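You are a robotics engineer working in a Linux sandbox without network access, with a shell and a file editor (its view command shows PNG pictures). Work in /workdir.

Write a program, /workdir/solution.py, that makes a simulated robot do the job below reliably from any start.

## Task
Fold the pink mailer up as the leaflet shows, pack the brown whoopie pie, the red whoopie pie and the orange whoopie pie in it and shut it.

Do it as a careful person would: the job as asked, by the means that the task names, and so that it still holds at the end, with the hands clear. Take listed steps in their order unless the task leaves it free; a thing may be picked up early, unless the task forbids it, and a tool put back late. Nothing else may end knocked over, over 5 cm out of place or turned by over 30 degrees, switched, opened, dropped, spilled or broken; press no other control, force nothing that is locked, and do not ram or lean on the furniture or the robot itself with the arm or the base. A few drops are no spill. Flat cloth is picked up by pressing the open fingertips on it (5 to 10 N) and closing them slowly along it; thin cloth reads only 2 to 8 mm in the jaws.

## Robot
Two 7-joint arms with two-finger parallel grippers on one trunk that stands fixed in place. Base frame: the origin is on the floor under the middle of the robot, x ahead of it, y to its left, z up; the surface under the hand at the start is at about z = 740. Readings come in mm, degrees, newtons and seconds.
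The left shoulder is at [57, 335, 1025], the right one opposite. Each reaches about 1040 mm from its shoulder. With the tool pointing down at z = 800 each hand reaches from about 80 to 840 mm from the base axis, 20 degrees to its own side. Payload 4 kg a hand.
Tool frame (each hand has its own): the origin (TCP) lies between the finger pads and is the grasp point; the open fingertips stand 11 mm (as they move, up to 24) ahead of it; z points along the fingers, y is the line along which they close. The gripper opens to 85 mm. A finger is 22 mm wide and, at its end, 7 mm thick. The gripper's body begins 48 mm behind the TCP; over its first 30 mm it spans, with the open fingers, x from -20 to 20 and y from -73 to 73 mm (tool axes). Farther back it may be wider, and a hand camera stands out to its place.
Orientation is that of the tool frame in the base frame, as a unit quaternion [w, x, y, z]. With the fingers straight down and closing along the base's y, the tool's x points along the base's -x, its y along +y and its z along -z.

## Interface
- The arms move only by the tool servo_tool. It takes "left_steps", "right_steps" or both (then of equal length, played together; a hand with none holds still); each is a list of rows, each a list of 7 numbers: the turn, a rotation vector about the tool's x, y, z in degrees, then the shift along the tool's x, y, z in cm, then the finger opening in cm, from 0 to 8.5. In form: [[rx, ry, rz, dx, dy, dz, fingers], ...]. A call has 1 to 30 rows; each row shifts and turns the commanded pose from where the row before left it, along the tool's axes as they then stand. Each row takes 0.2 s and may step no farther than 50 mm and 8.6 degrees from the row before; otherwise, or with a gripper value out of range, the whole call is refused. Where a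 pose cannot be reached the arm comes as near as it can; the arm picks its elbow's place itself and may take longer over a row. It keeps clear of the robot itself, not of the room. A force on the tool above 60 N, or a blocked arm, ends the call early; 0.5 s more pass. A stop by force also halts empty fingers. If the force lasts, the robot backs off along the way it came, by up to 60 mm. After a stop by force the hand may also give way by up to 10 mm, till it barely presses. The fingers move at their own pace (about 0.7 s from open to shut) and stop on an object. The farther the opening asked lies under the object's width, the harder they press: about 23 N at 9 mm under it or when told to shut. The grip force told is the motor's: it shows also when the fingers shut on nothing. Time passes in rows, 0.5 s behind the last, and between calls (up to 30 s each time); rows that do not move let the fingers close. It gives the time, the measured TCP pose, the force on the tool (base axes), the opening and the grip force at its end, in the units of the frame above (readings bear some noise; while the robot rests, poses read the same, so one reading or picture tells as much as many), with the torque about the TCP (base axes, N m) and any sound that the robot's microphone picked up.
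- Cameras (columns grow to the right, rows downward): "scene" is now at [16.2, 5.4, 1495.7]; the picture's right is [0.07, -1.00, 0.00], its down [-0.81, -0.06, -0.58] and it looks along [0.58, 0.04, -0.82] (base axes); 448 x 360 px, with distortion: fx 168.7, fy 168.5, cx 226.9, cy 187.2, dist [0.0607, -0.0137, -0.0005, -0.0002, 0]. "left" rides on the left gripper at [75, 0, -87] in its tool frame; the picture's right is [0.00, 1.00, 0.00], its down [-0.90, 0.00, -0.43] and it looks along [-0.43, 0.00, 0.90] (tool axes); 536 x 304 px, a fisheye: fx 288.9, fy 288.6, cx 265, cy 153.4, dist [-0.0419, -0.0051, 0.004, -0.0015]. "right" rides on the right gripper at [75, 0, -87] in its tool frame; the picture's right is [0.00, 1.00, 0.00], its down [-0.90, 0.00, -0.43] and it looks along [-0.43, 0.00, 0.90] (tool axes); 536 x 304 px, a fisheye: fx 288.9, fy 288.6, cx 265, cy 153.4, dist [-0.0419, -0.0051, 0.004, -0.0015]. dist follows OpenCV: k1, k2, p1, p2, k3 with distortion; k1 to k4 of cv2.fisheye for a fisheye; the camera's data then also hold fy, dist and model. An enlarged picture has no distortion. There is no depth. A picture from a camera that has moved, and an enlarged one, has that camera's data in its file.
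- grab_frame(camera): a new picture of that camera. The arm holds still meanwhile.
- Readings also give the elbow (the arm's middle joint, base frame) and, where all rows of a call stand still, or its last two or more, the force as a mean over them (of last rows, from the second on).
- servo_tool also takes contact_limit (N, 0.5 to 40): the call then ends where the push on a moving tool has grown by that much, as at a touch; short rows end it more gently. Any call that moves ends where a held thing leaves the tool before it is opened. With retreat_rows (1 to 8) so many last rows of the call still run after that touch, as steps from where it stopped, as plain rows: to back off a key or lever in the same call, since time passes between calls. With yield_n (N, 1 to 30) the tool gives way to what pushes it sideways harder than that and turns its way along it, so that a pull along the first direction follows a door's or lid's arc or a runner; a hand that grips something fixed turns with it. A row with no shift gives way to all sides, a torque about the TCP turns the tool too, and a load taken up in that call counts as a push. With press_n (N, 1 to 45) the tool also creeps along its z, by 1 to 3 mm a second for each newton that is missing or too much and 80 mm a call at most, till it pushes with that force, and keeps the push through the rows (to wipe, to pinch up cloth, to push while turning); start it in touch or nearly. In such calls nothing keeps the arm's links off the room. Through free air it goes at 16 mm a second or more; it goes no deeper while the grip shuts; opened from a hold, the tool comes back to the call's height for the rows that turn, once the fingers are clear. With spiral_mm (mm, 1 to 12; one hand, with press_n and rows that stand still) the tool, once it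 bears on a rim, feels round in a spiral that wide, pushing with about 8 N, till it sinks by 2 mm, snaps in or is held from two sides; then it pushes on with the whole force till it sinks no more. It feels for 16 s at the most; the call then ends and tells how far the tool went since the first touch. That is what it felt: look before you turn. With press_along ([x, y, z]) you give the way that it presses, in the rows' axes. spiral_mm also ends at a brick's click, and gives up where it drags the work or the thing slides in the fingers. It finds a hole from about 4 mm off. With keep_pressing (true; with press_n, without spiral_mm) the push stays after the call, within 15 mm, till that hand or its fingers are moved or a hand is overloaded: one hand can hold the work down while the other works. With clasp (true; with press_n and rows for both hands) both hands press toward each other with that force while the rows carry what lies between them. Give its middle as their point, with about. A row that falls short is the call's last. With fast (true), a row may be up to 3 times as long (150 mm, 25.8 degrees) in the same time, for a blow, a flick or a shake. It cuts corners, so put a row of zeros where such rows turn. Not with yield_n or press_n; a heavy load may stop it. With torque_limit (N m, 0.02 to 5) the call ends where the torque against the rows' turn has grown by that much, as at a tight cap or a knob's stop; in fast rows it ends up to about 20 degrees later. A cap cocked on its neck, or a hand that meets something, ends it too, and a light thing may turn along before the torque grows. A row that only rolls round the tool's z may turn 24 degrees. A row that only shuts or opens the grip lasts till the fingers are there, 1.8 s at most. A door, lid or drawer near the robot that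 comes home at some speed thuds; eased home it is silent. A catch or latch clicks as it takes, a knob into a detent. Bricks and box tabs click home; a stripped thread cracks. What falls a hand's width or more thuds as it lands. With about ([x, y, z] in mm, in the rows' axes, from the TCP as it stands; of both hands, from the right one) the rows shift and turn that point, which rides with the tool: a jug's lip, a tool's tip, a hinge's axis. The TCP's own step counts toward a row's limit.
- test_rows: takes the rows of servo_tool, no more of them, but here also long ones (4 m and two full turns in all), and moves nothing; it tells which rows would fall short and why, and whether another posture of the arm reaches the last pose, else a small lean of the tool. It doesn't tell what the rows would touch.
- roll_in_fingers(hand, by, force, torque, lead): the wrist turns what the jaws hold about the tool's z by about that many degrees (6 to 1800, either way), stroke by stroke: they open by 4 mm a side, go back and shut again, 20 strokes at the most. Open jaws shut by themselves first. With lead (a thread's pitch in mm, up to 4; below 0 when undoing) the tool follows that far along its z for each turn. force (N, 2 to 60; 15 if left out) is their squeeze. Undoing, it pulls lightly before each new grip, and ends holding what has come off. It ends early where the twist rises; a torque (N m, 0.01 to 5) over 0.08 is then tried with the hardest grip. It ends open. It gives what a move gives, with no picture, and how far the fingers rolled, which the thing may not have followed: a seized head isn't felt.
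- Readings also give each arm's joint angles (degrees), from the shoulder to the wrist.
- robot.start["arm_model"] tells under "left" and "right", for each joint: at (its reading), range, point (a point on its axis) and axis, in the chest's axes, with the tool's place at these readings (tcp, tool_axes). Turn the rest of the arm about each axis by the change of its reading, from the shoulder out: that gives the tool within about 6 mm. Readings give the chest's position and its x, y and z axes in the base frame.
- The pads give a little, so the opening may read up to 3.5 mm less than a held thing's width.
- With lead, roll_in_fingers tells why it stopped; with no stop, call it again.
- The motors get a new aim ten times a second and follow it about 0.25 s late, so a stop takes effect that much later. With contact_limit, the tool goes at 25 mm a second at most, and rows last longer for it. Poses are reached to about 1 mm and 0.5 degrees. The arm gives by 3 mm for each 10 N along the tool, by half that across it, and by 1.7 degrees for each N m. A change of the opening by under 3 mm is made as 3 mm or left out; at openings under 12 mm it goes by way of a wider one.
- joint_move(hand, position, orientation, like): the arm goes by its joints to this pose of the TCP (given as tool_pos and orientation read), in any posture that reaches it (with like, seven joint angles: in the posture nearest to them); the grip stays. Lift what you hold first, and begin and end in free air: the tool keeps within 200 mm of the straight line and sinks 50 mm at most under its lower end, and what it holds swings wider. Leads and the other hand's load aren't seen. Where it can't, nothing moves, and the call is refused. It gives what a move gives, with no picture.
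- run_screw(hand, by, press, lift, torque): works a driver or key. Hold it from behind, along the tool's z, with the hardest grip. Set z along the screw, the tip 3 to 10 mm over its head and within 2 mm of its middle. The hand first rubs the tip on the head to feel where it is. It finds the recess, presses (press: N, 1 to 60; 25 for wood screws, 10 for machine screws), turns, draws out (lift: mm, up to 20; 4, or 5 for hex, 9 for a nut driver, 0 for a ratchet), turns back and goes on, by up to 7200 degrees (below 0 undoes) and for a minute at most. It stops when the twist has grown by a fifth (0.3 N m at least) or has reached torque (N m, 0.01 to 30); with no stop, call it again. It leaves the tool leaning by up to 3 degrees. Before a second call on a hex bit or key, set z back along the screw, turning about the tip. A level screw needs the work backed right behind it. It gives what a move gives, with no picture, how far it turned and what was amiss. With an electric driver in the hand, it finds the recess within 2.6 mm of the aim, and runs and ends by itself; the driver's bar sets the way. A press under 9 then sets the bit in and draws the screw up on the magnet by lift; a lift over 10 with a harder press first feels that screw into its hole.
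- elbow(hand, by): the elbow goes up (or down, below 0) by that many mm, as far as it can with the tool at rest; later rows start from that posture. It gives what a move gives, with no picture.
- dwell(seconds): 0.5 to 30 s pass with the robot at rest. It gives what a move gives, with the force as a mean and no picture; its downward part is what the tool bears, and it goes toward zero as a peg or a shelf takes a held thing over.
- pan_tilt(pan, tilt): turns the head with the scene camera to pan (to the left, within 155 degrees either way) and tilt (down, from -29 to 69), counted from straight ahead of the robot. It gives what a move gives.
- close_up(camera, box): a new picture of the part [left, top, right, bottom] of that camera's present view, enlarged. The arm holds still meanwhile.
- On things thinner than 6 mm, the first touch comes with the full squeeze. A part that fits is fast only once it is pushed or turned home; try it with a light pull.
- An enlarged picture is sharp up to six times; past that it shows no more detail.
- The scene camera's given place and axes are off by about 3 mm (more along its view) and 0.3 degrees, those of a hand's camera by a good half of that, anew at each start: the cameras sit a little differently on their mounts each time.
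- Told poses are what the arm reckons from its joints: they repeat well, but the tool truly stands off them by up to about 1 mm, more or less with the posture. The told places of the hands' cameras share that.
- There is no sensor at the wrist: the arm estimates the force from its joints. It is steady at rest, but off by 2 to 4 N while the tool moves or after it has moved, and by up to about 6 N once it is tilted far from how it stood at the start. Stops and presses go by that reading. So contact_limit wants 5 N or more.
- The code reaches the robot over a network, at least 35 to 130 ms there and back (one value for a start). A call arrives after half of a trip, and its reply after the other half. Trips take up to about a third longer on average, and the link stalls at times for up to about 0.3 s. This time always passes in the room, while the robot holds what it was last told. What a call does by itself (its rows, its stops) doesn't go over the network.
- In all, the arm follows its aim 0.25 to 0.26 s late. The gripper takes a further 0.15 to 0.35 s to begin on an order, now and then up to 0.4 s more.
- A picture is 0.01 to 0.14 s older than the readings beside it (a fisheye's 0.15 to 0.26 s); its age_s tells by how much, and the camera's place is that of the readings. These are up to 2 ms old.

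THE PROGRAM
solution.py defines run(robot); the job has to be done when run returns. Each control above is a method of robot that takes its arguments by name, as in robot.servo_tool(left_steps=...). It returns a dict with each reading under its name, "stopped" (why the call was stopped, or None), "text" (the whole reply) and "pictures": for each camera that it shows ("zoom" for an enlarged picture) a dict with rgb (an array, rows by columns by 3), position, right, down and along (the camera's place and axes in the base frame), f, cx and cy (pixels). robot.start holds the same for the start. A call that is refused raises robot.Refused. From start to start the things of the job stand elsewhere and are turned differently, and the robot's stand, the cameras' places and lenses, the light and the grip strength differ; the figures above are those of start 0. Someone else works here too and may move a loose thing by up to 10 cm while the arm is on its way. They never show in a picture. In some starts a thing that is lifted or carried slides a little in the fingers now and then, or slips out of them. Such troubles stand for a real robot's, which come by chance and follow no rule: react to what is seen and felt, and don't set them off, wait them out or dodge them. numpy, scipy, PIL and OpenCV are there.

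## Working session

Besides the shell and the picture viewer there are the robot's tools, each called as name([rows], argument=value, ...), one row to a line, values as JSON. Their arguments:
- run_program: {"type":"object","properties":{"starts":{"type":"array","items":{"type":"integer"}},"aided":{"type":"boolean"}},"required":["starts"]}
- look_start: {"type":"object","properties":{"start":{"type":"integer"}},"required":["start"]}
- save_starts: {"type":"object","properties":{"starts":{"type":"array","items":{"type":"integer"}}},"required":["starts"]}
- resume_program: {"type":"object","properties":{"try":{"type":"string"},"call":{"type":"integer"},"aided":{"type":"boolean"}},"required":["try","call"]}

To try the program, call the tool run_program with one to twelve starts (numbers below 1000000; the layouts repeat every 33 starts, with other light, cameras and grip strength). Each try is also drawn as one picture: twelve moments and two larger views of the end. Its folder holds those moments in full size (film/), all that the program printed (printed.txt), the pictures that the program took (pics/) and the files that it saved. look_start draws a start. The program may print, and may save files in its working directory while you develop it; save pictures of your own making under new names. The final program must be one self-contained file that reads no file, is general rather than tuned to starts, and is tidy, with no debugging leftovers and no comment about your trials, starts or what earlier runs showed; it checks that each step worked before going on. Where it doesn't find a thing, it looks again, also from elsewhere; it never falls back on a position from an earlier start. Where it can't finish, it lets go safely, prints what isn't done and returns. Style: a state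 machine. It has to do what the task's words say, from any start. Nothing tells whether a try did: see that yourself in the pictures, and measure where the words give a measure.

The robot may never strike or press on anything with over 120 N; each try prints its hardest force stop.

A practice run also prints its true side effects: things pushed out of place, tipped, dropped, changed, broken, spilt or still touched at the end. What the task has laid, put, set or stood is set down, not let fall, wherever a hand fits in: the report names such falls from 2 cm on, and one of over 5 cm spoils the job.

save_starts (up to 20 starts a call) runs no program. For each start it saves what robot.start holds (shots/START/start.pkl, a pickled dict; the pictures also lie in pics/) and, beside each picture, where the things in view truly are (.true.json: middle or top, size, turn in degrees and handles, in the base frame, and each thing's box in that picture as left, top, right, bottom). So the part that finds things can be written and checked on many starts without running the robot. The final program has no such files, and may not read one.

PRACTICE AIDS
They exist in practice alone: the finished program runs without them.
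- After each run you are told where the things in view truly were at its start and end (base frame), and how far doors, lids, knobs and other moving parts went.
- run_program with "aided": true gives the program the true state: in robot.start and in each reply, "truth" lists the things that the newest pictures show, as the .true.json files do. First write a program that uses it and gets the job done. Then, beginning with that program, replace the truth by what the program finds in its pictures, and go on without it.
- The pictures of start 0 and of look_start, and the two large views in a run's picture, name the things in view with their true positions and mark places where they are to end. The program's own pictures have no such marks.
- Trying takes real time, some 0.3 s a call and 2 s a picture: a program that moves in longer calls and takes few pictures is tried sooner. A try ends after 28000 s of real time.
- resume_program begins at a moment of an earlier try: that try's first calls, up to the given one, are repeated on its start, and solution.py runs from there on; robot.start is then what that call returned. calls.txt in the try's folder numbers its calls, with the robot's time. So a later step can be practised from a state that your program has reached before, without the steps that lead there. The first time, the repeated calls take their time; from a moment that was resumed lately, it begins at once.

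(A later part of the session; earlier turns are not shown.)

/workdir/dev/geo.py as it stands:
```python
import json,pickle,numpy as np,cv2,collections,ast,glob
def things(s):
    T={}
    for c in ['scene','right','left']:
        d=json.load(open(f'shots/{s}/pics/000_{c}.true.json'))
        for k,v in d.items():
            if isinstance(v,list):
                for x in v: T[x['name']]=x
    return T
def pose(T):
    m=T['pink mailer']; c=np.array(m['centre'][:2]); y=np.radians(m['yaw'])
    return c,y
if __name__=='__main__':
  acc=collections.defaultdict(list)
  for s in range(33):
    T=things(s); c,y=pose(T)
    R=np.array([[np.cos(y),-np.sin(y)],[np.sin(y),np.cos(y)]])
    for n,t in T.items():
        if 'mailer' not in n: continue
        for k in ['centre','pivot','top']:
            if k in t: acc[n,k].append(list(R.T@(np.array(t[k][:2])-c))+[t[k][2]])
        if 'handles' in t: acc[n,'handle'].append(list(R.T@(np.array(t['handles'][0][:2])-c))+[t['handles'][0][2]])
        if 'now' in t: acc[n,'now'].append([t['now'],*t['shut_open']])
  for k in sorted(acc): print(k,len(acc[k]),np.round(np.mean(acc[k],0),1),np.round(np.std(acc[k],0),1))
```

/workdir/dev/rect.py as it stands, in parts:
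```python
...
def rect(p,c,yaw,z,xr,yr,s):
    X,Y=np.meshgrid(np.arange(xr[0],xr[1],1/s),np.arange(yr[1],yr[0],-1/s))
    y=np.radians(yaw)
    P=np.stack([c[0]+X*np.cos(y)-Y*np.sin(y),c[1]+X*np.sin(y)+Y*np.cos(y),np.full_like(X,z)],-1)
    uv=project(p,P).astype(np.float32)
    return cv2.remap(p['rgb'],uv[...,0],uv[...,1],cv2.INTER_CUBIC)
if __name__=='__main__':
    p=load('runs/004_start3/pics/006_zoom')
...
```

View /workdir/view/a.png

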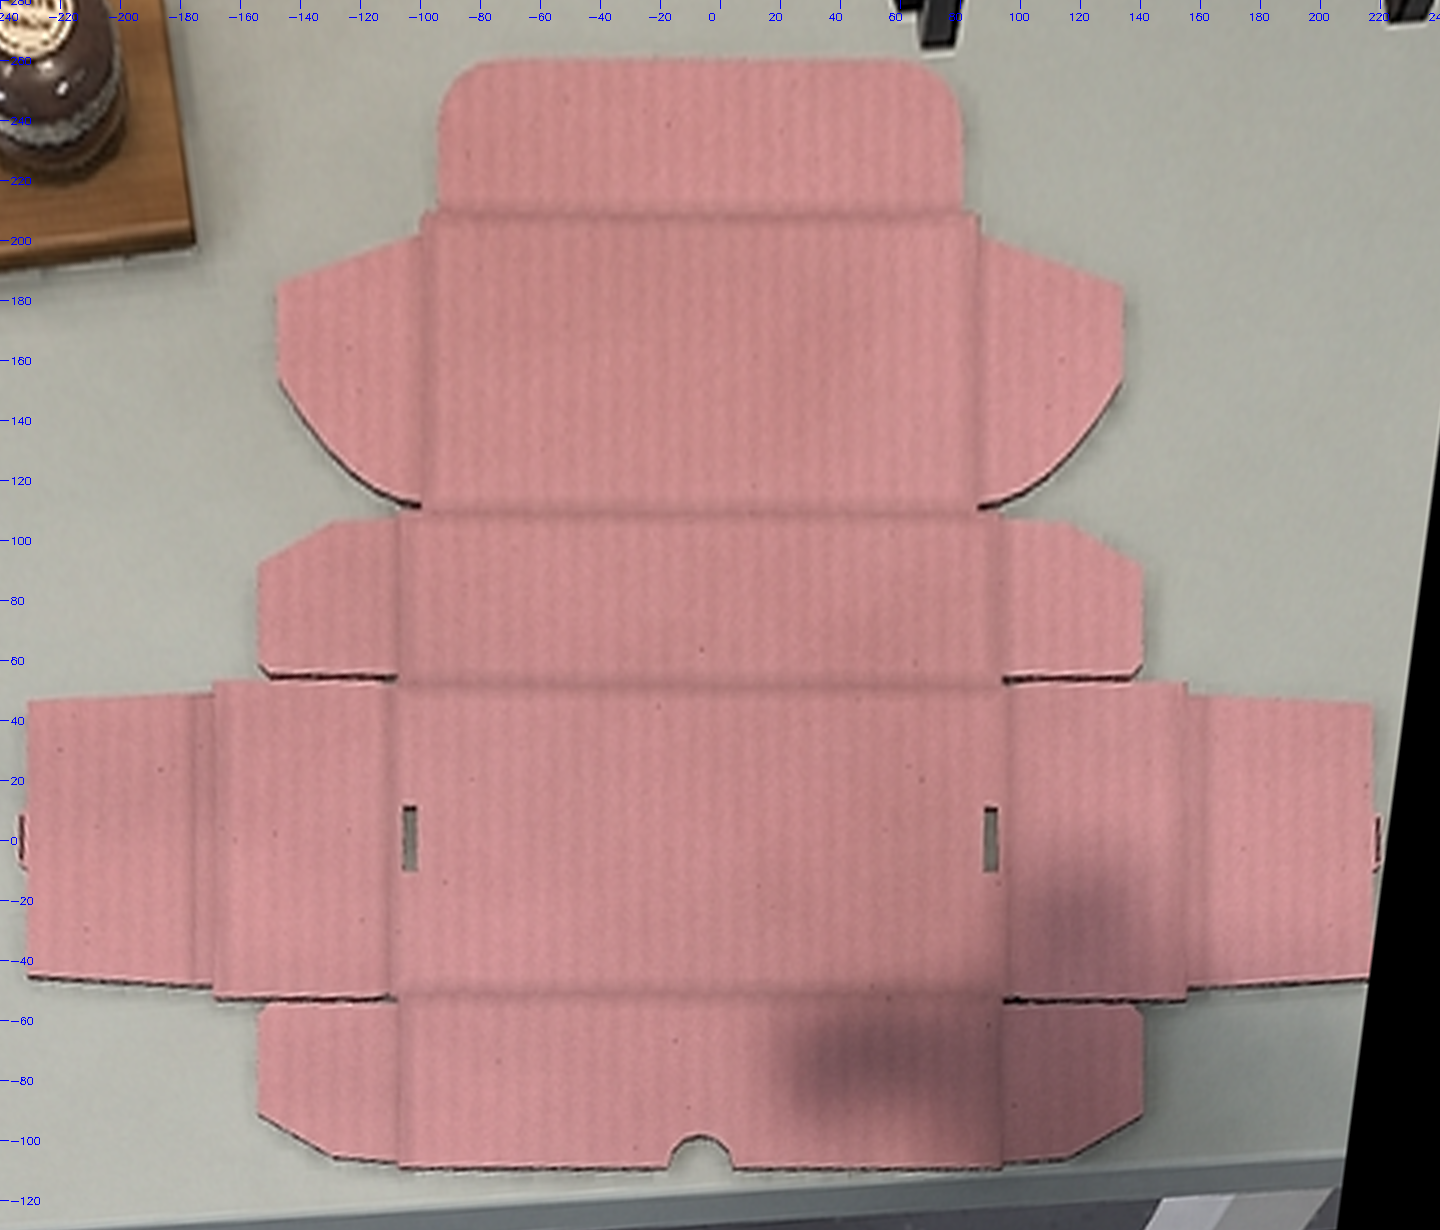

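```bash
cd /workdir
cat > dev/lib0.py <<'E'
import numpy as np, json, time
from scipy.spatial.transform import Rotation as Rot
np.set_printoptions(precision=1,suppress=True,linewidth=200)
def quat(R):
    x,y,z,w=Rot.from_matrix(R).as_quat(); return [w,x,y,z]
def mat(q): return Rot.from_quat([q[1],q[2],q[3],q[0]]).as_matrix()
def rx(a): return Rot.from_euler('x',a,degrees=True).as_matrix()
def ry(a): return Rot.from_euler('y',a,degrees=True).as_matrix()
def rz(a): return Rot.from_euler('z',a,degrees=True).as_matrix()
DOWN=np.array([[-1.,0,0],[0,1,0],[0,0,-1]])
def tip(w): return np.sqrt(57.5**2-(w/2-5.7)**2)-33.2
H=('left','right')
class B:
    def __init__(s,robot):
        s.r=robot; s.cmd={}; s.T={}; s.n=0; s.take(robot.start)
        for h in H: s.sync(h); s.cmd[h][2]=s.last[h+'_width'] if s.last[h+'_width']>3 else 0
        for h in H: s.cmd[h][2]=min(85,s.cmd[h][2])
    def take(s,r):
        if 'left_tool_pos' in r: s.last=r
        for t in r.get('truth') or []: s.T[t['name'].replace('pink mailer','').strip() or 'box']=t
        s.seen=[t['name'].replace('pink mailer','').strip() for t in r.get('truth') or []]
        return r
    def pos(s,h): return np.array(s.last[h+'_tool_pos'],float)
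    def rot(s,h): return mat(s.last[h+'_orientation'])
    def sync(s,h): s.cmd[h]=[s.pos(h),s.rot(h),s.cmd[h][2] if h in s.cmd else 85]
    def box(s):
        t=s.T['box']; s.c=np.array([t['centre'][0],t['centre'][1],740.]); s.Rb=rz(t['yaw'])
    def W(s,p): return s.c+s.Rb@np.array(p,float)
    def L(s,p): return s.Rb.T@(np.array(p,float)-s.c)
    def rows(s,h,way,step,turn):
        p,R,w=s.cmd[h]; out=[]
        for q,Q,w2 in way:
            rv=Rot.from_matrix(R.T@Q).as_rotvec(degrees=True)
            n=int(max(1,np.ceil(np.linalg.norm(q-p)/step-1e-6),np.ceil(np.linalg.norm(rv)/turn-1e-6)))
            d=(q-p)/n
            for i in range(n):
                out.append([*(rv/n),*(R.T@d/10),(w+(w2-w)*(i+1)/n)/10])
                R=R@Rot.from_rotvec(rv/n,degrees=True).as_matrix()
            p,R,w=q,Q,w2
        return [[float(x) for x in r] for r in out],[p,R,w]
    def go(s,step=45,turn=8,tag='',**kw):
        ways={h:kw.pop(h) for h in H if h in kw}
        rr={h:s.rows(h,ways[h],step,turn) for h in ways}
        n=max(len(v[0]) for v in rr.values())
        for h in rr:
            rr[h][0].extend([[0,0,0,0,0,0,rr[h][1][2]/10]]*(n-len(rr[h][0])))
        for i in range(0,n,30):
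            r=s.take(s.r.servo_tool(**{h+'_steps':rr[h][0][i:i+30] for h in rr},**kw)); s.n+=1
            if r['stopped']: break
        for h in rr:
            s.cmd[h]=rr[h][1]
            err=s.Rb.T@(s.pos(h)-s.cmd[h][0])
            if r['stopped'] or 'press_n' in kw: s.sync(h)
            if tag is not None: print(s.n,tag,h[0],'t%.1f'%r['t'],'tip',s.L(s.pos(h)+s.rot(h)[:,2]*tip(r[h+'_width'])),'err',err,'F',s.Rb.T@r[h+'_contact_force'],'w',r[h+'_width'],r[h+'_grip_force'],(r['stopped'] or '')[:90],*[f'{k}={r[k]}' for k in r if 'sound' in k or 'heard' in k])
        return r
    def P(s,p,R,w):
        Q=s.Rb@R
        return (s.W(p)-Q[:,2]*tip(w),Q,w)
    def jm(s,h,pose,**kw):
        r=s.take(s.r.joint_move(hand=h,position=list(map(float,pose[0])),orientation=quat(pose[1]),**kw)); s.n+=1; s.sync(h)
        print(s.n,'jm',h,r[h+'_joint angles'])
    def look(s,cam='scene',box=None):
        r=s.r.grab_frame(camera=cam) if box is None else s.r.close_up(camera=cam,box=box)
        s.take(r); s.n+=1
        return r
    def angles(s,tag=''):
        t=s.T['box']
        print('   ',tag,'box',t['centre'],t['yaw'],t['tilt'],{k.replace('right ','R').replace('left ','L').replace(' wall',''):v['now'] for k,v in s.T.items() if 'now' in v and abs(v['now'])>0.5 and k in s.seen})
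E
cat > dev/e1.py <<'E'
def run(robot):
    b=B(robot); b.box(); t0=time.time()
    # tool frames in the box frame: D0 = fingers down, closing along X, camera toward the front
    D0=rz(-90)@DOWN; D0=b.Rb.T@DOWN; D0=rz(90)@DOWN
    Lh=ry(-25)@D0
    r=b.go(left=[b.P([-30,0,100],Lh,0)],right=[b.P([240,0,100],D0,0)],tag='over')
    print(r['text']); print(r.keys())
    b.go(left=[b.P([-30,0,15],Lh,0)],right=[b.P([240,0,15],D0,0)],tag='low')
    b.go(left=[b.P([-30,0,-5],Lh,0)],contact_limit=6,step=4,tag='touch')
    b.go(left=[b.cmd['left']]*3,tag='still')
    b.go(left=[b.cmd['left']]*8,press_n=15,keep_pressing=True,press_along=list(b.rot('left').T@[0,0,-1.]),tag='press')
    b.go(right=[b.P([240,0,-5],D0,0)],contact_limit=5,step=4,tag='touch')
    b.go(right=[b.cmd['right']]*3,tag='still')
    z0=b.L(b.pos('right'))[2]-tip(0)
    b.go(right=[b.P([240,0,z0+1],D0,0)]*3,tag='up1')
    b.go(right=[b.P([240,0,z0+2],D0,0)]*3,tag='up2')
    b.go(right=[b.P([240,0,0.7],D0,0)]*3,tag='z.7')
    b.go(right=[b.P([220,0,0.7],D0,0)],contact_limit=5,step=2,tag='edge')
    x0=b.L(b.pos('right'))[0]
    b.look(box=[220,170,320,250]); b.angles()
    for z in (5,10,20,30,40):
        x=103.3+np.sqrt((x0-7-103.3)**2-z*z)+7-0.5
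        b.go(right=[b.P([x,0,z],D0,0)],step=3,tag='lift')
        b.look(box=[220,170,320,250]); b.angles()
    print('real',time.time()-t0)
E
cat dev/lib0.py dev/e1.py > solution.py
```

```text
(no output)
```

run_program(starts=[3], aided=true)

```text
start 3: the program ran to its end; ended at 23 s after 22 calls; force stops 0; side effects: pie box is still touched; picture: runs/005_start3/film.png
truly, at the start (base frame, mm): pink mailer middle [462.0, -62.0, 741.0], turned -93.0 degrees; brown whoopie pie middle [711.0, 137.0, 766.0], turned 81.0 degrees; pink mailer inside top [466.0, -63.0, 743.0], turned -93.0 degrees; red whoopie pie middle [704.0, 221.0, 766.0], turned 95.0 degrees; orange whoopie pie middle [698.0, 305.0, 766.0], turned 109.0 degrees; pink mailer left inner wall middle [473.0, 134.0, 741.0], turned to -0.0 degrees (shut 90.0, open 0.0); pink mailer left wall top middle [471.0, 102.0, 741.0], turned to -0.0 degrees (shut 90.0, open 0.0); serving board middle [704.0, 221.0, 745.0], turned 95.0 degrees; pink mailer left outer wall middle [469.0, 70.0, 741.0], turned to -0.0 degrees (shut 90.0, open 0.0); pink mailer left back ear middle [548.0, 55.0, 741.0], turned to 0.0 degrees (shut 90.0, open 0.0); pink mailer right outer wall middle [454.0, -195.0, 741.0], turned to -0.0 degrees (shut 90.0, open 0.0); pink mailer right front ear middle [375.0, -180.0, 741.0], turned to -0.0 degrees (shut 90.0, open 0.0); pink mailer right wall top middle [452.0, -227.0, 741.0], turned to -0.0 degrees (shut 90.0, open 0.0); pink mailer front wall middle [381.0, -58.0, 741.0], turned to 0.0 degrees (shut 90.0, open 0.0); pink mailer right back ear middle [533.0, -189.0, 741.0], turned to 0.0 degrees (shut 90.0, open 0.0); pink mailer left front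 ear middle [390.0, 64.0, 741.0], turned to -0.0 degrees (shut 90.0, open 0.0)
truly, at the end (base frame, mm): pink mailer middle [462.0, -63.0, 741.0], turned -93.0 degrees; brown whoopie pie middle [711.0, 137.0, 766.0], turned 81.0 degrees; pink mailer inside top [466.0, -63.0, 743.0], turned -93.0 degrees; red whoopie pie middle [704.0, 221.0, 766.0], turned 95.0 degrees; orange whoopie pie middle [698.0, 305.0, 766.0], turned 109.0 degrees; pink mailer right inner wall middle [450.0, -259.0, 742.0], turned to -0.0 degrees (shut 90.0, open 0.0); pink mailer right wall top middle [452.0, -227.0, 742.0], turned to -0.0 degrees (shut 90.0, open 0.0); pink mailer back wall middle [542.0, -68.0, 741.0], turned to 0.0 degrees (shut 90.0, open 0.0); pink mailer front wall middle [382.0, -58.0, 741.0], turned to 0.0 degrees (shut 90.0, open 0.0); pink mailer left outer wall middle [470.0, 69.0, 741.0], turned to 0.0 degrees (shut 90.0, open 0.0); pink mailer right outer wall middle [454.0, -195.0, 742.0], turned to 0.0 degrees (shut 90.0, open 0.0); pink mailer left back ear middle [548.0, 55.0, 741.0], turned to 0.0 degrees (shut 90.0, open 0.0); pink mailer left front ear middle [390.0, 64.0, 742.0], turned to 0.0 degrees (shut 90.0, open 0.0); pink mailer left wall top middle [472.0, 102.0, 742.0], turned to -0.0 degrees (shut 90.0, open 0.0); pink mailer right back ear middle [534.0, -190.0, 742.0], turned to 0.0 degrees (shut 90.0, open 0.0); pink mailer right front ear middle [376.0, -180.0, 742.0], turned to 0.0 degrees (shut 90.0, open 0.0)
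truly, parts that move: pink mailer left inner wall turns from 90 (shut) to 0 (open) degrees: -0 at the start, -0 to -0 on the way, -0 at the end; pink mailer left wall top turns from 90 (shut) to 0 (open) degrees: -0 at the start, -0 to -0 on the way, -0 at the end; pink mailer left outer wall turns from 90 (shut) to 0 (open) degrees: -0 at the start, -0 to -0 on the way, 0 at the end; pink mailer left back ear turns from 90 (shut) to 0 (open) degrees: 0 at the start, 0 to 0 on the way, 0 at the end; pink mailer right outer wall turns from 90 (shut) to 0 (open) degrees: -0 at the start, -0 to -0 on the way, 0 at the end; pink mailer right front ear turns from 90 (shut) to 0 (open) degrees: -0 at the start, -0 to -0 on the way, 0 at the end; pink mailer right wall top turns from 90 (shut) to 0 (open) degrees: -0 at the start, -0 to -0 on the way, -0 at the end; pink mailer front wall turns from 90 (shut) to 0 (open) degrees: 0 at the start, 0 to 0 on the way, 0 at the end
_keys(['stopped', 'text', 't', 'left_tool_pos', 'left_orientation', 'left_contact_force', 'left_wrist_torque', 'left_width', 'left_grip_force', 'left_joint angles', 'left_elbow', 'right_tool_pos', 'right_orientation', 'right_contact_force', 'right_wrist_torque', 'right_width', 'right_grip_force', 'right_joint angles', 'right_elbow', "left joints allow a turn about the tool's z of", "right joints allow a turn about the tool's z of", 'chest position', 'chest axes', 'head pan, tilt', 'truth', 'pictures'])
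2 low l t3.9 tip [-29.7   0.5  15.5] err [0.4 0.5 0.5] F [-2.2  0.2  0.3] w 0.0 35.3 
2 low r t3.9 tip [240.2  -0.6  15.1] err [ 0.3 -0.5  0.1] F [ 0.7 -0.4  1.3] w 0.0 35.2 
3 touch l t5.4 tip [-30.4   0.3   4.3] err [-0.3  0.4  9.3] F [-2.8 -0.2  3.2] w 0.0 35.1 stopped in row 5 (left hand): the force on the tool changed by as much as was asked; the c
4 still l t6.6 tip [-30.4   0.3   4.3] err [0. 0. 0.] F [-2.2 -0.5  2.9] w 0.0 35.6 
5 press l t8.8 tip [-30.    0.7   3.3] err [ 0.3  0.3 -1. ] F [-5.1 -3.1 15.2] w 0.0 35.5 
6 touch r t10.5 tip [240.5  -0.9  -0.1] err [ 0.6 -0.9  4.9] F [ 2.8 -1.   1.7] w 0.0 36.0 stopped in row 5 (right hand): the force on the tool changed by as much as was asked; the 
7 still r t11.6 tip [240.6  -0.9  -0. ] err [0.1 0.  0.1] F [ 2.8 -1.   1.5] w 0.0 35.4 
8 up1 r t12.8 tip [239.4   0.4   1.4] err [-0.6  0.3  0.4] F [ 2.3 -1.5  0.4] w 0.0 35.1 
9 up2 r t14.0 tip [239.4   0.3   1.4] err [-0.6  0.2 -0.6] F [ 2.3 -1.5  0.4] w 0.0 35.3 
10 z.7 r t15.1 tip [239.4  -0.    0.6] err [-0.6 -0.1 -0.1] F [ 2.6 -1.3  0.3] w 0.0 35.4 
11 edge r t17.0 tip [231.3   0.2   2.7] err [11.4  0.1  2. ] F [ 1.4 -1.1  3.2] w 0.0 35.9 stopped in row 6 (right hand): the force on the tool changed by as much as was asked; the 
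     box [462.0, -63.0, 741.0] -93.0 0 {}
13 lift r t17.8 tip [231.6   0.1   2.9] err [ 0.7  0.  -2.1] F [ 1.5 -0.1  0.9] w 0.0 35.3 
     box [462.0, -63.0, 741.0] -93.0 0 {}
15 lift r t18.9 tip [231.6   0.3   8.2] err [ 1.   0.2 -1.8] F [ 2.5 -0.9 -1.8] w 0.0 34.9 
     box [462.0, -63.0, 741.0] -93.0 0 {}
17 lift r t20.3 tip [230.1   0.4  17.7] err [ 0.7  0.3 -2.3] F [ 1.4 -0.3 -1.3] w 0.0 35.7 
     box [462.0, -63.0, 741.0] -93.0 0 {}
19 lift r t21.7 tip [228.7   0.   28.3] err [ 1.4 -0.  -1.7] F [ 1.   1.7 -0.8] w 0.0 35.6 
     box [462.0, -63.0, 741.0] -93.0 0 {}
21 lift r t23.1 tip [224.6   0.3  37.9] err [ 0.4  0.2 -2.1] F [ 1.2 -0.7  0.7] w 0.0 35.3 
     box [462.0, -63.0, 741.0] -93.0 0 {}
real 18.304860830307007
```

```bash
cd /workdir; d=$(ls -d runs/*/ | tail -1); echo $d; cut -c1-260 $d/printed.txt; ls $d/pics | grep png | tr '\n' ' '
```

```text
runs/005_start3/
1 over l t2.9 tip [-30.8   0.7 101.1] err [-0.7  0.8  1.1] F [-2.6 -0.1 -0.3] w 0.0 35.4 
1 over r t2.9 tip [239.7  -0.6 100.4] err [-0.2 -0.7  0.4] F [ 1.  -0.7  0.9] w 0.0 34.9 
t: 2.9
left_tool_pos: [464.9, -21.2, 862.9]
left_orientation: [-0.006, 0.025, 0.976, -0.215]
left_contact_force: [0.0, 2.6, -0.3]
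left_wrist_torque: [-0.44, 0.06, 0.07]
left_width: 0.0
left_grip_force: 35.4
left_joint angles: [-7.3, 53.9, -63.3, 97.8, 40.8, 41.2, 117.8]
left_elbow: [392.8, 382.0, 1277.1]
right_tool_pos: [448.8, -301.4, 864.4]
right_orientation: [0.001, 0.027, 1.0, 0.001]
right_contact_force: [-0.8, -1.0, 0.9]
right_wrist_torque: [0.31, -0.13, 0.0]
right_width: 0.0
right_grip_force: 34.9
right_joint angles: [-17.5, 28.4, -29.5, 111.9, 19.4, 44.4, 153.9]
right_elbow: [247.1, -395.2, 1396.1]
left joints allow a turn about the tool's z of: [80.0, -360.0]
right joints allow a turn about the tool's z of: [360.0, -70.0]
chest position: [-0.1, -0.2, 1024.9]
chest axes: [[1.0, 0.0, 0.0], [0.0, 1.0, 0.0], [0.0, 0.0, 1.0]]
head pan, tilt: [1.5, 51.4]
dict_keys(['stopped', 'text', 't', 'left_tool_pos', 'left_orientation', 'left_contact_force', 'left_wrist_torque', 'left_width', 'left_grip_force', 'left_joint angles', 'left_elbow', 'right_tool_pos', 'right_orientation', 'right_contact_force', 'right_wrist_to
2 low l t3.9 tip [-29.7   0.5  15.5] err [0.4 0.5 0.5] F [-2.2  0.2  0.3] w 0.0 35.3 
2 low r t3.9 tip [240.2  -0.6  15.1] err [ 0.3 -0.5  0.1] F [ 0.7 -0.4  1.3] w 0.0 35.2 
3 touch l t5.4 tip [-30.4   0.3   4.3] err [-0.3  0.4  9.3] F [-2.8 -0.2  3.2] w 0.0 35.1 stopped in row 5 (left hand): the force on the tool changed by as much as was asked; the c
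4 still l t6.6 tip [-30.4   0.3   4.3] err [0. 0. 0.] F [-2.2 -0.5  2.9] w 0.0 35.6 
5 press l t8.8 tip [-30.    0.7   3.3] err [ 0.3  0.3 -1. ] F [-5.1 -3.1 15.2] w 0.0 35.5 
6 touch r t10.5 tip [240.5  -0.9  -0.1] err [ 0.6 -0.9  4.9] F [ 2.8 -1.   1.7] w 0.0 36.0 stopped in row 5 (right hand): the force on the tool changed by as much as was asked; the 
7 still r t11.6 tip [240.6  -0.9  -0. ] err [0.1 0.  0.1] F [ 2.8 -1.   1.5] w 0.0 35.4 
8 up1 r t12.8 tip [239.4   0.4   1.4] err [-0.6  0.3  0.4] F [ 2.3 -1.5  0.4] w 0.0 35.1 
9 up2 r t14.0 tip [239.4   0.3   1.4] err [-0.6  0.2 -0.6] F [ 2.3 -1.5  0.4] w 0.0 35.3 
10 z.7 r t15.1 tip [239.4  -0.    0.6] err [-0.6 -0.1 -0.1] F [ 2.6 -1.3  0.3] w 0.0 35.4 
11 edge r t17.0 tip [231.3   0.2   2.7] err [11.4  0.1  2. ] F [ 1.4 -1.1  3.2] w 0.0 35.9 stopped in row 6 (right hand): the force on the tool changed by as much as was asked; the 
     box [462.0, -63.0, 741.0] -93.0 0 {}
13 lift r t17.8 tip [231.6   0.1   2.9] err [ 0.7  0.  -2.1] F [ 1.5 -0.1  0.9] w 0.0 35.3 
     box [462.0, -63.0, 741.0] -93.0 0 {}
15 lift r t18.9 tip [231.6   0.3   8.2] err [ 1.   0.2 -1.8] F [ 2.5 -0.9 -1.8] w 0.0 34.9 
     box [462.0, -63.0, 741.0] -93.0 0 {}
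17 lift r t20.3 tip [230.1   0.4  17.7] err [ 0.7  0.3 -2.3] F [ 1.4 -0.3 -1.3] w 0.0 35.7 
     box [462.0, -63.0, 741.0] -93.0 0 {}
19 lift r t21.7 tip [228.7   0.   28.3] err [ 1.4 -0.  -1.7] F [ 1.   1.7 -0.8] w 0.0 35.6 
     box [462.0, -63.0, 741.0] -93.0 0 {}
21 lift r t23.1 tip [224.6   0.3  37.9] err [ 0.4  0.2 -2.1] F [ 1.2 -0.7  0.7] w 0.0 35.3 
     box [462.0, -63.0, 741.0] -93.0 0 {}
real 18.304860830307007
000_left.png 000_right.png 000_scene.png 015_zoom.png 017_zoom.png 019_zoom.png 021_zoom.png 023_zoom.png 026_zoom.png 
```

```bash
cd /workdir; cat > dev/mont.py <<'E'
import sys,glob,numpy as np,cv2
from PIL import Image
# mont.py run cols pattern... -> view/a.png
def last(): return sorted(glob.glob('runs/*/'),key=lambda s:int(s.split('/')[1].split('_')[0]))[-1]
if __name__=='__main__':
    d=last() if sys.argv[1]=='-' else glob.glob(f'runs/{int(sys.argv[1]):03d}_*/')[0]
    cols=int(sys.argv[2]); fs=[]
    for p in sys.argv[3:]: fs+=sorted(glob.glob(d+'pics/'+p+'.png')) or sorted(glob.glob(d+p+'.png'))
    ims=[np.array(Image.open(f).convert('RGB')) for f in fs]
    h=max(i.shape[0] for i in ims); w=max(i.shape[1] for i in ims)
    rows=(len(ims)+cols-1)//cols
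    M=np.zeros((rows*h,cols*w,3),np.uint8)
    for k,(i,f) in enumerate(zip(ims,fs)):
        i=i.copy(); cv2.putText(i,f.split('/')[-1][:-4],(3,14),0,0.5,(255,255,0),1)
        M[k//cols*h:k//cols*h+i.shape[0],k%cols*w:k%cols*w+i.shape[1]]=i
    if M.shape[1]>1500: M=cv2.resize(M,None,fx=1500/M.shape[1],fy=1500/M.shape[1],interpolation=cv2.INTER_AREA)
    Image.fromarray(M).save('view/a.png'); print(d,len(fs),M.shape)
E
python3 dev/mont.py - 2 '01[59]_zoom'
```

```text
runs/005_start3/ 2 (358, 896, 3)
```

View /workdir/view/a.png

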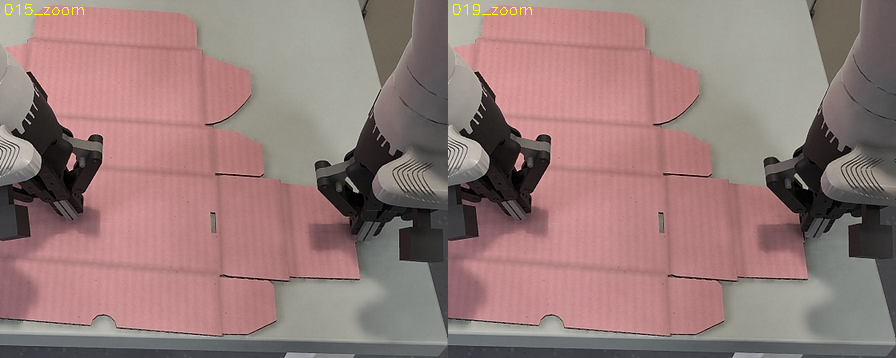

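```bash
cd /workdir; python3 - <<'E'
s=open('dev/lib0.py').read()
s=s.replace("H=('left','right')","H=('left','right')\n_log=open('log.txt','w')\ndef print(*a):\n    _log.write(' '.join(str(x) for x in a)+'\\n'); _log.flush()\n")
s=s.replace("(r['stopped'] or '')[:90]","(r['stopped'] or '')[:50]")
open('dev/lib0.py','w').write(s)
E
cat > dev/e2.py <<'E'
def run(robot):
    b=B(robot); b.box(); t0=time.time()
    D0=rz(90)@DOWN
    # photograph the right fingers with the left camera
    b.go(right=[b.P([150,0,250],D0,30)],left=[b.P([-10,0,230],ry(-65)@DOWN,85)],tag='pose')
    r=b.look('left'); 
    r=b.look('left',[170,40,370,240]); 
    b.go(right=[b.P([150,0,250],rz(-70)@D0,30)],tag='pose')
    r=b.look('left',[170,40,370,240]); 
    r=b.look('right',[200,130,330,260]); 
    b.go(left=[b.P([-100,0,200],ry(-25)@D0,0)],right=[b.P([240,0,200],D0,0)],tag=None)
    Lh=ry(-25)@D0
    b.go(left=[b.P([-30,0,15],Lh,0)],right=[b.P([232+7,30,15],D0,0)],tag='low')
    b.go(left=[b.P([-30,0,-5],Lh,0)],contact_limit=6,step=4,tag='touch')
    b.go(left=[b.cmd['left']]*8,press_n=25,keep_pressing=True,press_along=list(b.rot('left').T@[0,0,-1.]),tag='press')
    for z in (3,1,0,-1): b.go(right=[b.P([237,30,z],D0,0)]*2,tag='z%d'%z)
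    for x in (235,233,232,231,230,229,228): b.go(right=[b.P([x,30,-0.5],D0,0)]*2,tag='x%d'%x)
    for z in (2,5,10,20,30):
        x=103.3+np.sqrt((228-7-103.3)**2-z*z)+7
        b.go(right=[b.P([x,30,z],D0,0)],step=3,tag='lift')
        b.look(box=[220,170,320,250]); b.angles()
    print('real',time.time()-t0)
E
cat dev/lib0.py dev/e2.py > solution.py; cat > dev/log.sh <<'E'
#!/bin/bash
cd /workdir; d=$(ls -d runs/*/ | sort -V | tail -${1:-1} | head -1); echo $d; cut -c1-${2:-220} $d/log.txt; tail -5 $d/printed.txt
E
chmod +x dev/log.sh
```

```text
(no output)
```

run_program(starts=[3], aided=true)

```text
start 3: the program ran to its end; ended at 32 s after 31 calls; force stops 0; side effects: pie box is still touched; pie box right inner is still touched; picture: runs/006_start3/film.png
truly, at the start (base frame, mm): pink mailer middle [462.0, -62.0, 741.0], turned -93.0 degrees; brown whoopie pie middle [711.0, 137.0, 766.0], turned 81.0 degrees; pink mailer inside top [466.0, -63.0, 743.0], turned -93.0 degrees; red whoopie pie middle [704.0, 221.0, 766.0], turned 95.0 degrees; orange whoopie pie middle [698.0, 305.0, 766.0], turned 109.0 degrees; pink mailer left inner wall middle [473.0, 134.0, 741.0], turned to -0.0 degrees (shut 90.0, open 0.0); pink mailer left wall top middle [471.0, 102.0, 741.0], turned to -0.0 degrees (shut 90.0, open 0.0); serving board middle [704.0, 221.0, 745.0], turned 95.0 degrees; pink mailer left outer wall middle [469.0, 70.0, 741.0], turned to -0.0 degrees (shut 90.0, open 0.0); pink mailer left back ear middle [548.0, 55.0, 741.0], turned to 0.0 degrees (shut 90.0, open 0.0); pink mailer right outer wall middle [454.0, -195.0, 741.0], turned to -0.0 degrees (shut 90.0, open 0.0); pink mailer right front ear middle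 [375.0, -180.0, 741.0], turned to -0.0 degrees (shut 90.0, open 0.0); pink mailer right wall top middle [452.0, -227.0, 741.0], turned to -0.0 degrees (shut 90.0, open 0.0); pink mailer front wall middle [381.0, -58.0, 741.0], turned to 0.0 degrees (shut 90.0, open 0.0); pink mailer right back ear middle [533.0, -189.0, 741.0], turned to 0.0 degrees (shut 90.0, open 0.0); pink mailer left front ear middle [390.0, 64.0, 741.0], turned to -0.0 degrees (shut 90.0, open 0.0)
truly, at the end (base frame, mm): pink mailer middle [462.0, -63.0, 741.0], turned -94.0 degrees; brown whoopie pie middle [711.0, 137.0, 766.0], turned 81.0 degrees; pink mailer inside top [466.0, -63.0, 743.0], turned -94.0 degrees; pink mailer left outer wall middle [470.0, 70.0, 741.0], turned to 0.1 degrees (shut 90.0, open 0.0); pink mailer right inner wall middle [450.0, -256.0, 761.0], turned to 7.0 degrees (shut 90.0, open 0.0); pink mailer left front ear middle [390.0, 64.0, 742.0], turned to 0.0 degrees (shut 90.0, open 0.0); pink mailer right wall top middle [452.0, -227.0, 750.0], turned to 7.5 degrees (shut 90.0, open 0.0); pink mailer left back ear middle [548.0, 55.0, 741.0], turned to 0.0 degrees (shut 90.0, open 0.0); pink mailer right outer wall middle [454.0, -195.0, 745.0], turned to 7.3 degrees (shut 90.0, open 0.0); pink mailer front wall middle [382.0, -58.0, 742.0], turned to 0.0 degrees (shut 90.0, open 0.0); pink mailer left inner wall middle [474.0, 133.0, 742.0], turned to -0.0 degrees (shut 90.0, open 0.0); pink mailer right back ear middle [533.0, -190.0, 742.0], turned to -0.0 degrees (shut 90.0, open 0.0); pink mailer back wall middle [542.0, -68.0, 742.0], turned to 0.0 degrees (shut 90.0, open 0.0); pink mailer right front ear middle [375.0, -180.0, 742.0], turned to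 -0.0 degrees (shut 90.0, open 0.0); pink mailer right lid wing middle [614.0, -185.0, 742.0], turned to -0.0 degrees (shut 90.0, open 0.0); pink mailer left lid wing middle [628.0, 40.0, 742.0], turned to 0.0 degrees (shut 90.0, open 0.0)
truly, parts that move: pink mailer left inner wall turns from 90 (shut) to 0 (open) degrees: -0 at the start, -0 to -0 on the way, -0 at the end; pink mailer left wall top turns from 90 (shut) to 0 (open) degrees: -0 at the start, -0 to -0 on the way, -0 at the end; pink mailer left outer wall turns from 90 (shut) to 0 (open) degrees: -0 at the start, -0 to 0.1 on the way, 0.1 at the end; pink mailer left back ear turns from 90 (shut) to 0 (open) degrees: 0 at the start, 0 to 0 on the way, 0 at the end; pink mailer right outer wall turns from 90 (shut) to 0 (open) degrees: -0 at the start, -0 to 7.3 on the way, 7.3 at the end; pink mailer right front ear turns from 90 (shut) to 0 (open) degrees: -0 at the start, -0 to -0 on the way, -0 at the end; pink mailer right wall top turns from 90 (shut) to 0 (open) degrees: -0 at the start, -0 to 7.5 on the way, 7.5 at the end; pink mailer front wall turns from 90 (shut) to 0 (open) degrees: 0 at the start, 0 to 0 on the way, 0 at the end
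```

```bash
cd /workdir; dev/log.sh; d=$(ls -d runs/*/ | tail -1); ls $d/pics | grep png | tr '\n' ' '; python3 dev/mont.py - 3 '00[1-9]*' '02[4-9]*'
```

```text
runs/006_start3/
1 pose l t3.9 tip [-41.6   4.3 230.5] err [-31.    3.3   1.4] F [-4.7  0.4  0.2] w 85.2 0.0 
1 pose r t3.9 tip [150.3  -0.6 250.2] err [ 0.2 -0.5  0.3] F [1.  0.7 0.6] w 29.5 0.1 
4 pose r t6.5 tip [150.   -0.4 250.4] err [ 0.  -0.4  0.5] F [-0.6 -2.1 -1. ] w 29.5 0.0 
8 low l t11.5 tip [-79.7 -20.4  19.2] err [-47.7 -19.7   5. ] F [-3.8 -0.4  0.5] w 0.0 35.8 
8 low r t11.5 tip [239.1  29.6  14.5] err [ 0.1 -0.4 -0.5] F [ 0.5 -0.2  1.4] w 0.0 35.5 
9 touch l t13.3 tip [-80.9 -21.6   4.6] err [-48.9 -21.   10.4] F [-2.3  0.2  1.7] w 0.0 35.6 stopped in row 5 (left hand): the force on the too
10 press l t15.5 tip [-80.9 -21.8   3. ] err [-0.2 -0.4 -1.7] F [-6.3 -4.3 24.8] w 0.0 34.6 
11 z3 r t16.4 tip [237.   28.9   3.4] err [ 0.  -1.1  0.4] F [1.1 0.5 2.1] w 0.0 35.3 
12 z1 r t17.4 tip [237.2  29.3   1.4] err [ 0.2 -0.7  0.4] F [1.  0.5 2.8] w 0.0 35.4 
13 z0 r t18.4 tip [237.3  29.1   0.4] err [ 0.3 -0.9  0.4] F [0.5 0.1 2.3] w 0.0 34.9 
14 z-1 r t19.3 tip [237.1  29.6  -0.1] err [ 0.1 -0.5  0.9] F [1.  0.6 2.9] w 0.0 35.0 
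15 x235 r t20.3 tip [236.1  29.1  -0.2] err [ 1.1 -0.9  0.3] F [ 2.6 -0.5  4.4] w 0.0 35.6 
16 x233 r t21.2 tip [233.5  29.6  -0.1] err [ 0.5 -0.4  0.4] F [1.7 0.1 3.6] w 0.0 35.1 
17 x232 r t22.2 tip [232.3  29.2  -0.2] err [ 0.3 -0.8  0.3] F [2.1 0.  2.9] w 0.0 35.1 
18 x231 r t23.2 tip [231.2  29.6  -0.2] err [ 0.2 -0.4  0.3] F [ 1.1 -0.4  1. ] w 0.0 35.4 
19 x230 r t24.1 tip [230.8  29.7  -0.2] err [ 0.8 -0.4  0.3] F [2.9 0.2 2.8] w 0.0 35.2 
20 x229 r t25.1 tip [230.7  29.6  -0.2] err [ 1.7 -0.5  0.3] F [3.8 0.5 3. ] w 0.0 35.3 
21 x228 r t26.1 tip [230.7  29.6  -0.3] err [ 2.6 -0.5  0.2] F [5.2 0.7 3. ] w 0.0 35.3 
22 lift r t26.8 tip [230.3  29.7   1.9] err [ 2.2 -0.3 -0.1] F [ 5.   1.1 -0.4] w 0.0 35.4 
     box [462.0, -63.0, 741.0] -93.0 0 {'Router': 0.6}
24 lift r t27.8 tip [230.2  29.5   4.7] err [ 2.2 -0.5 -0.3] F [ 4.9  1.1 -1.5] w 0.0 35.3 
     box [462.0, -63.0, 741.0] -93.0 0 {'Router': 1.2, 'Rwall top': 1.3, 'Rinner': 1.2}
26 lift r t28.9 tip [229.6  29.2   9.5] err [ 1.9 -0.8 -0.5] F [ 5.7 -0.6 -1.6] w 0.0 34.8 
     box [462.0, -63.0, 741.0] -93.0 0 {'Router': 2.3, 'Rwall top': 2.5, 'Rinner': 2.3}
28 lift r t30.3 tip [228.7  29.2  18.8] err [ 2.3 -0.8 -1.2] F [ 4.6  1.  -2.3] w 0.0 35.2 
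     box [462.0, -63.0, 741.0] -93.0 0 {'Router': 4.6, 'Rwall top': 4.8, 'Rinner': 4.5}
30 lift r t31.7 tip [225.8  29.1  30. ] err [ 1.6 -0.9 -0. ] F [ 4.7  0.2 -1.8] w 0.0 34.8 
     box [462.0, -63.0, 741.0] -94.0 0 {'Router': 7.3, 'Rwall top': 7.5, 'Rinner': 7.0}
real 26.745296001434326
000_left.png 000_right.png 000_scene.png 002_left.png 003_zoom.png 006_zoom.png 007_zoom.png 027_zoom.png 029_zoom.png 032_zoom.png 034_zoom.png 036_zoom.png runs/006_start3/ 6 (1000, 1500, 3)
```

View /workdir/view/a.png

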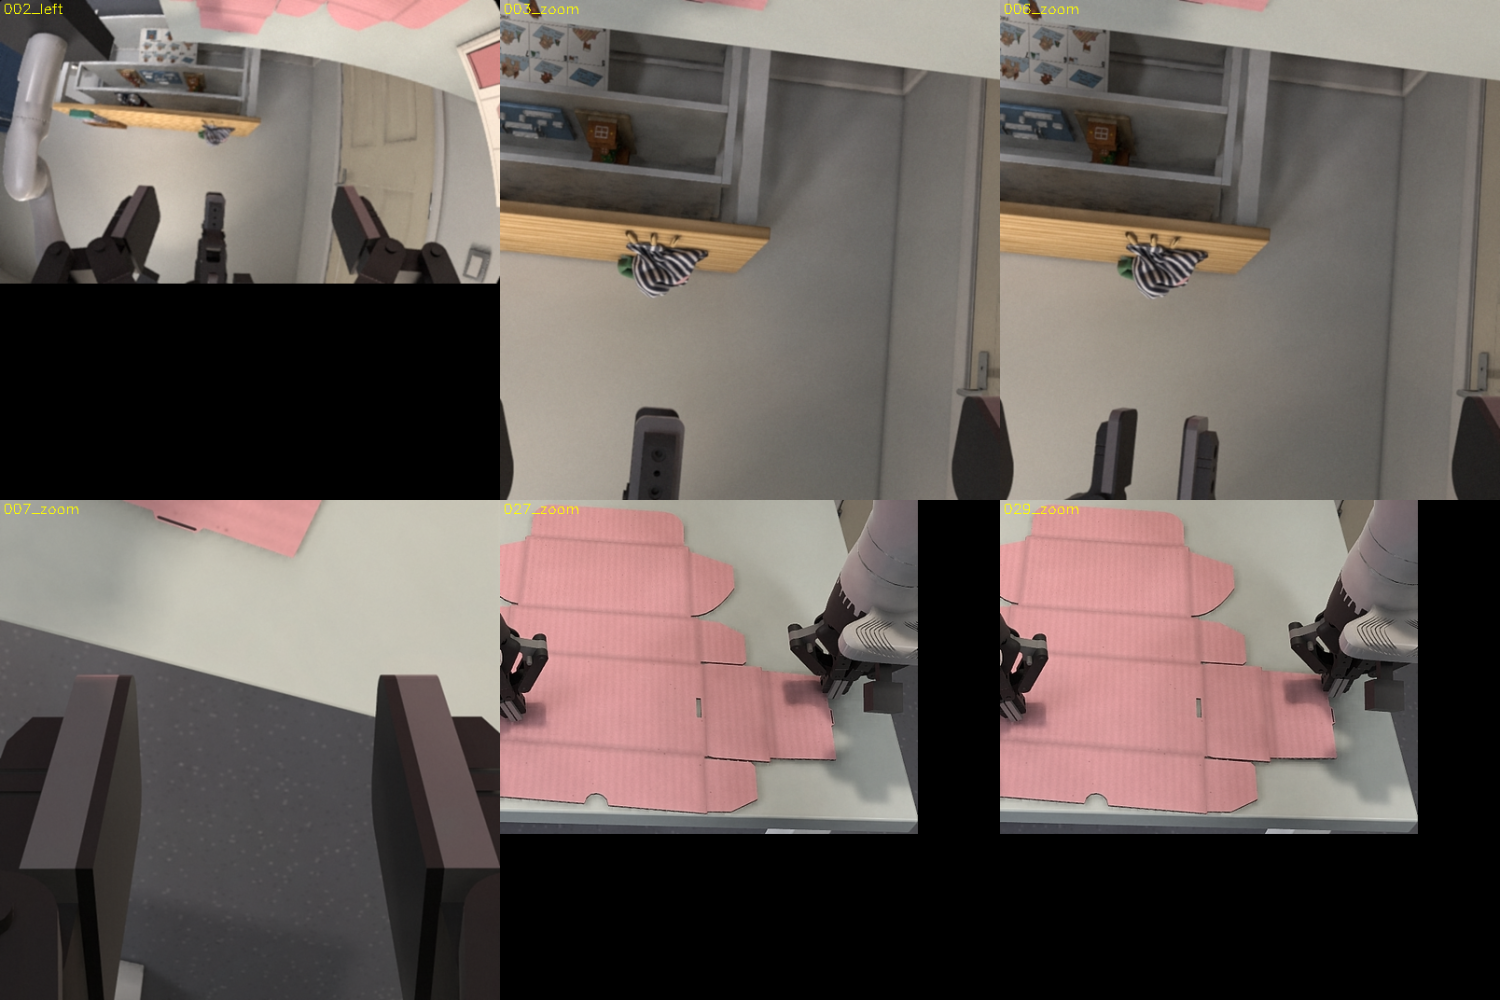

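```bash
cd /workdir; python3 - <<'E'
s=open('dev/lib0.py').read()
s=s.replace("            if r['stopped'] or 'press_n' in kw: s.sync(h)\n","            extra=[l for l in r['text'].split('\\n') if l.split(':')[0] not in r]\n            if extra and not r['stopped']: print('   TEXT',extra)\n            if r['stopped'] or 'press_n' in kw or np.linalg.norm(err)>8: s.sync(h)\n")
open('dev/lib0.py','w').write(s)
E
cat > dev/e3.py <<'E'
def run(robot):
    b=B(robot); b.box(); t0=time.time()
    D0=rz(90)@DOWN
    Lh=ry(-25)@D0
    b.go(left=[b.P([-60,25,100],Lh,0)],right=[b.P([60,-126,100],D0,0)],tag='over')
    b.go(left=[b.P([-60,25,15],Lh,0)],right=[b.P([60,-124,10],D0,0)],tag='low')
    b.go(left=[b.P([-60,25,-5],Lh,0)],contact_limit=6,step=4,tag='touch')
    b.go(left=[b.cmd['left']]*8,press_n=20,keep_pressing=True,press_along=list(b.rot('left').T@[0,0,-1.]),tag='press')
    b.go(right=[b.P([60,-124,-0.3],D0,0)],step=4,tag='z')
    def at(th,r,off=1.5):
        t=np.radians(th)
        return b.P([60,-51.5-r*np.cos(t)-off*np.sin(t)-11,max(-0.3,1.5+r*np.sin(t)-off*np.cos(t))],D0,0)
    def see(tag):
        b.look(box=[190,170,290,250]); b.angles(tag)
    b.go(right=[at(0,55.5,2)],step=2,tag='edge')
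    b.go(right=[at(a,55.5,2) for a in range(5,31,5)],tag='30'); see('30')
    b.go(right=[at(a,55.5,2) for a in range(35,61,5)],tag='60'); see('60')
    for th in (75,90,105,120,135,150):
        b.go(right=[at(a,48) for a in range(th-15,th+1,5)],step=20,tag=str(th)); see('held')
        b.go(right=[at(a,48) for a in range(th-10,max(10,th-75),-10)],step=20,tag='back'); see('free')
        b.go(right=[at(a,48) for a in range(max(10,th-75),th-10,10)],step=20,tag=None)
    b.go(right=[at(a,48) for a in range(140,60,-10)],step=20,tag='back'); see('free')
    b.take(robot.dwell(seconds=20)); see('20s')
    print('real',time.time()-t0)
E
cat dev/lib0.py dev/e3.py > solution.py
```

```text
(no output)
```

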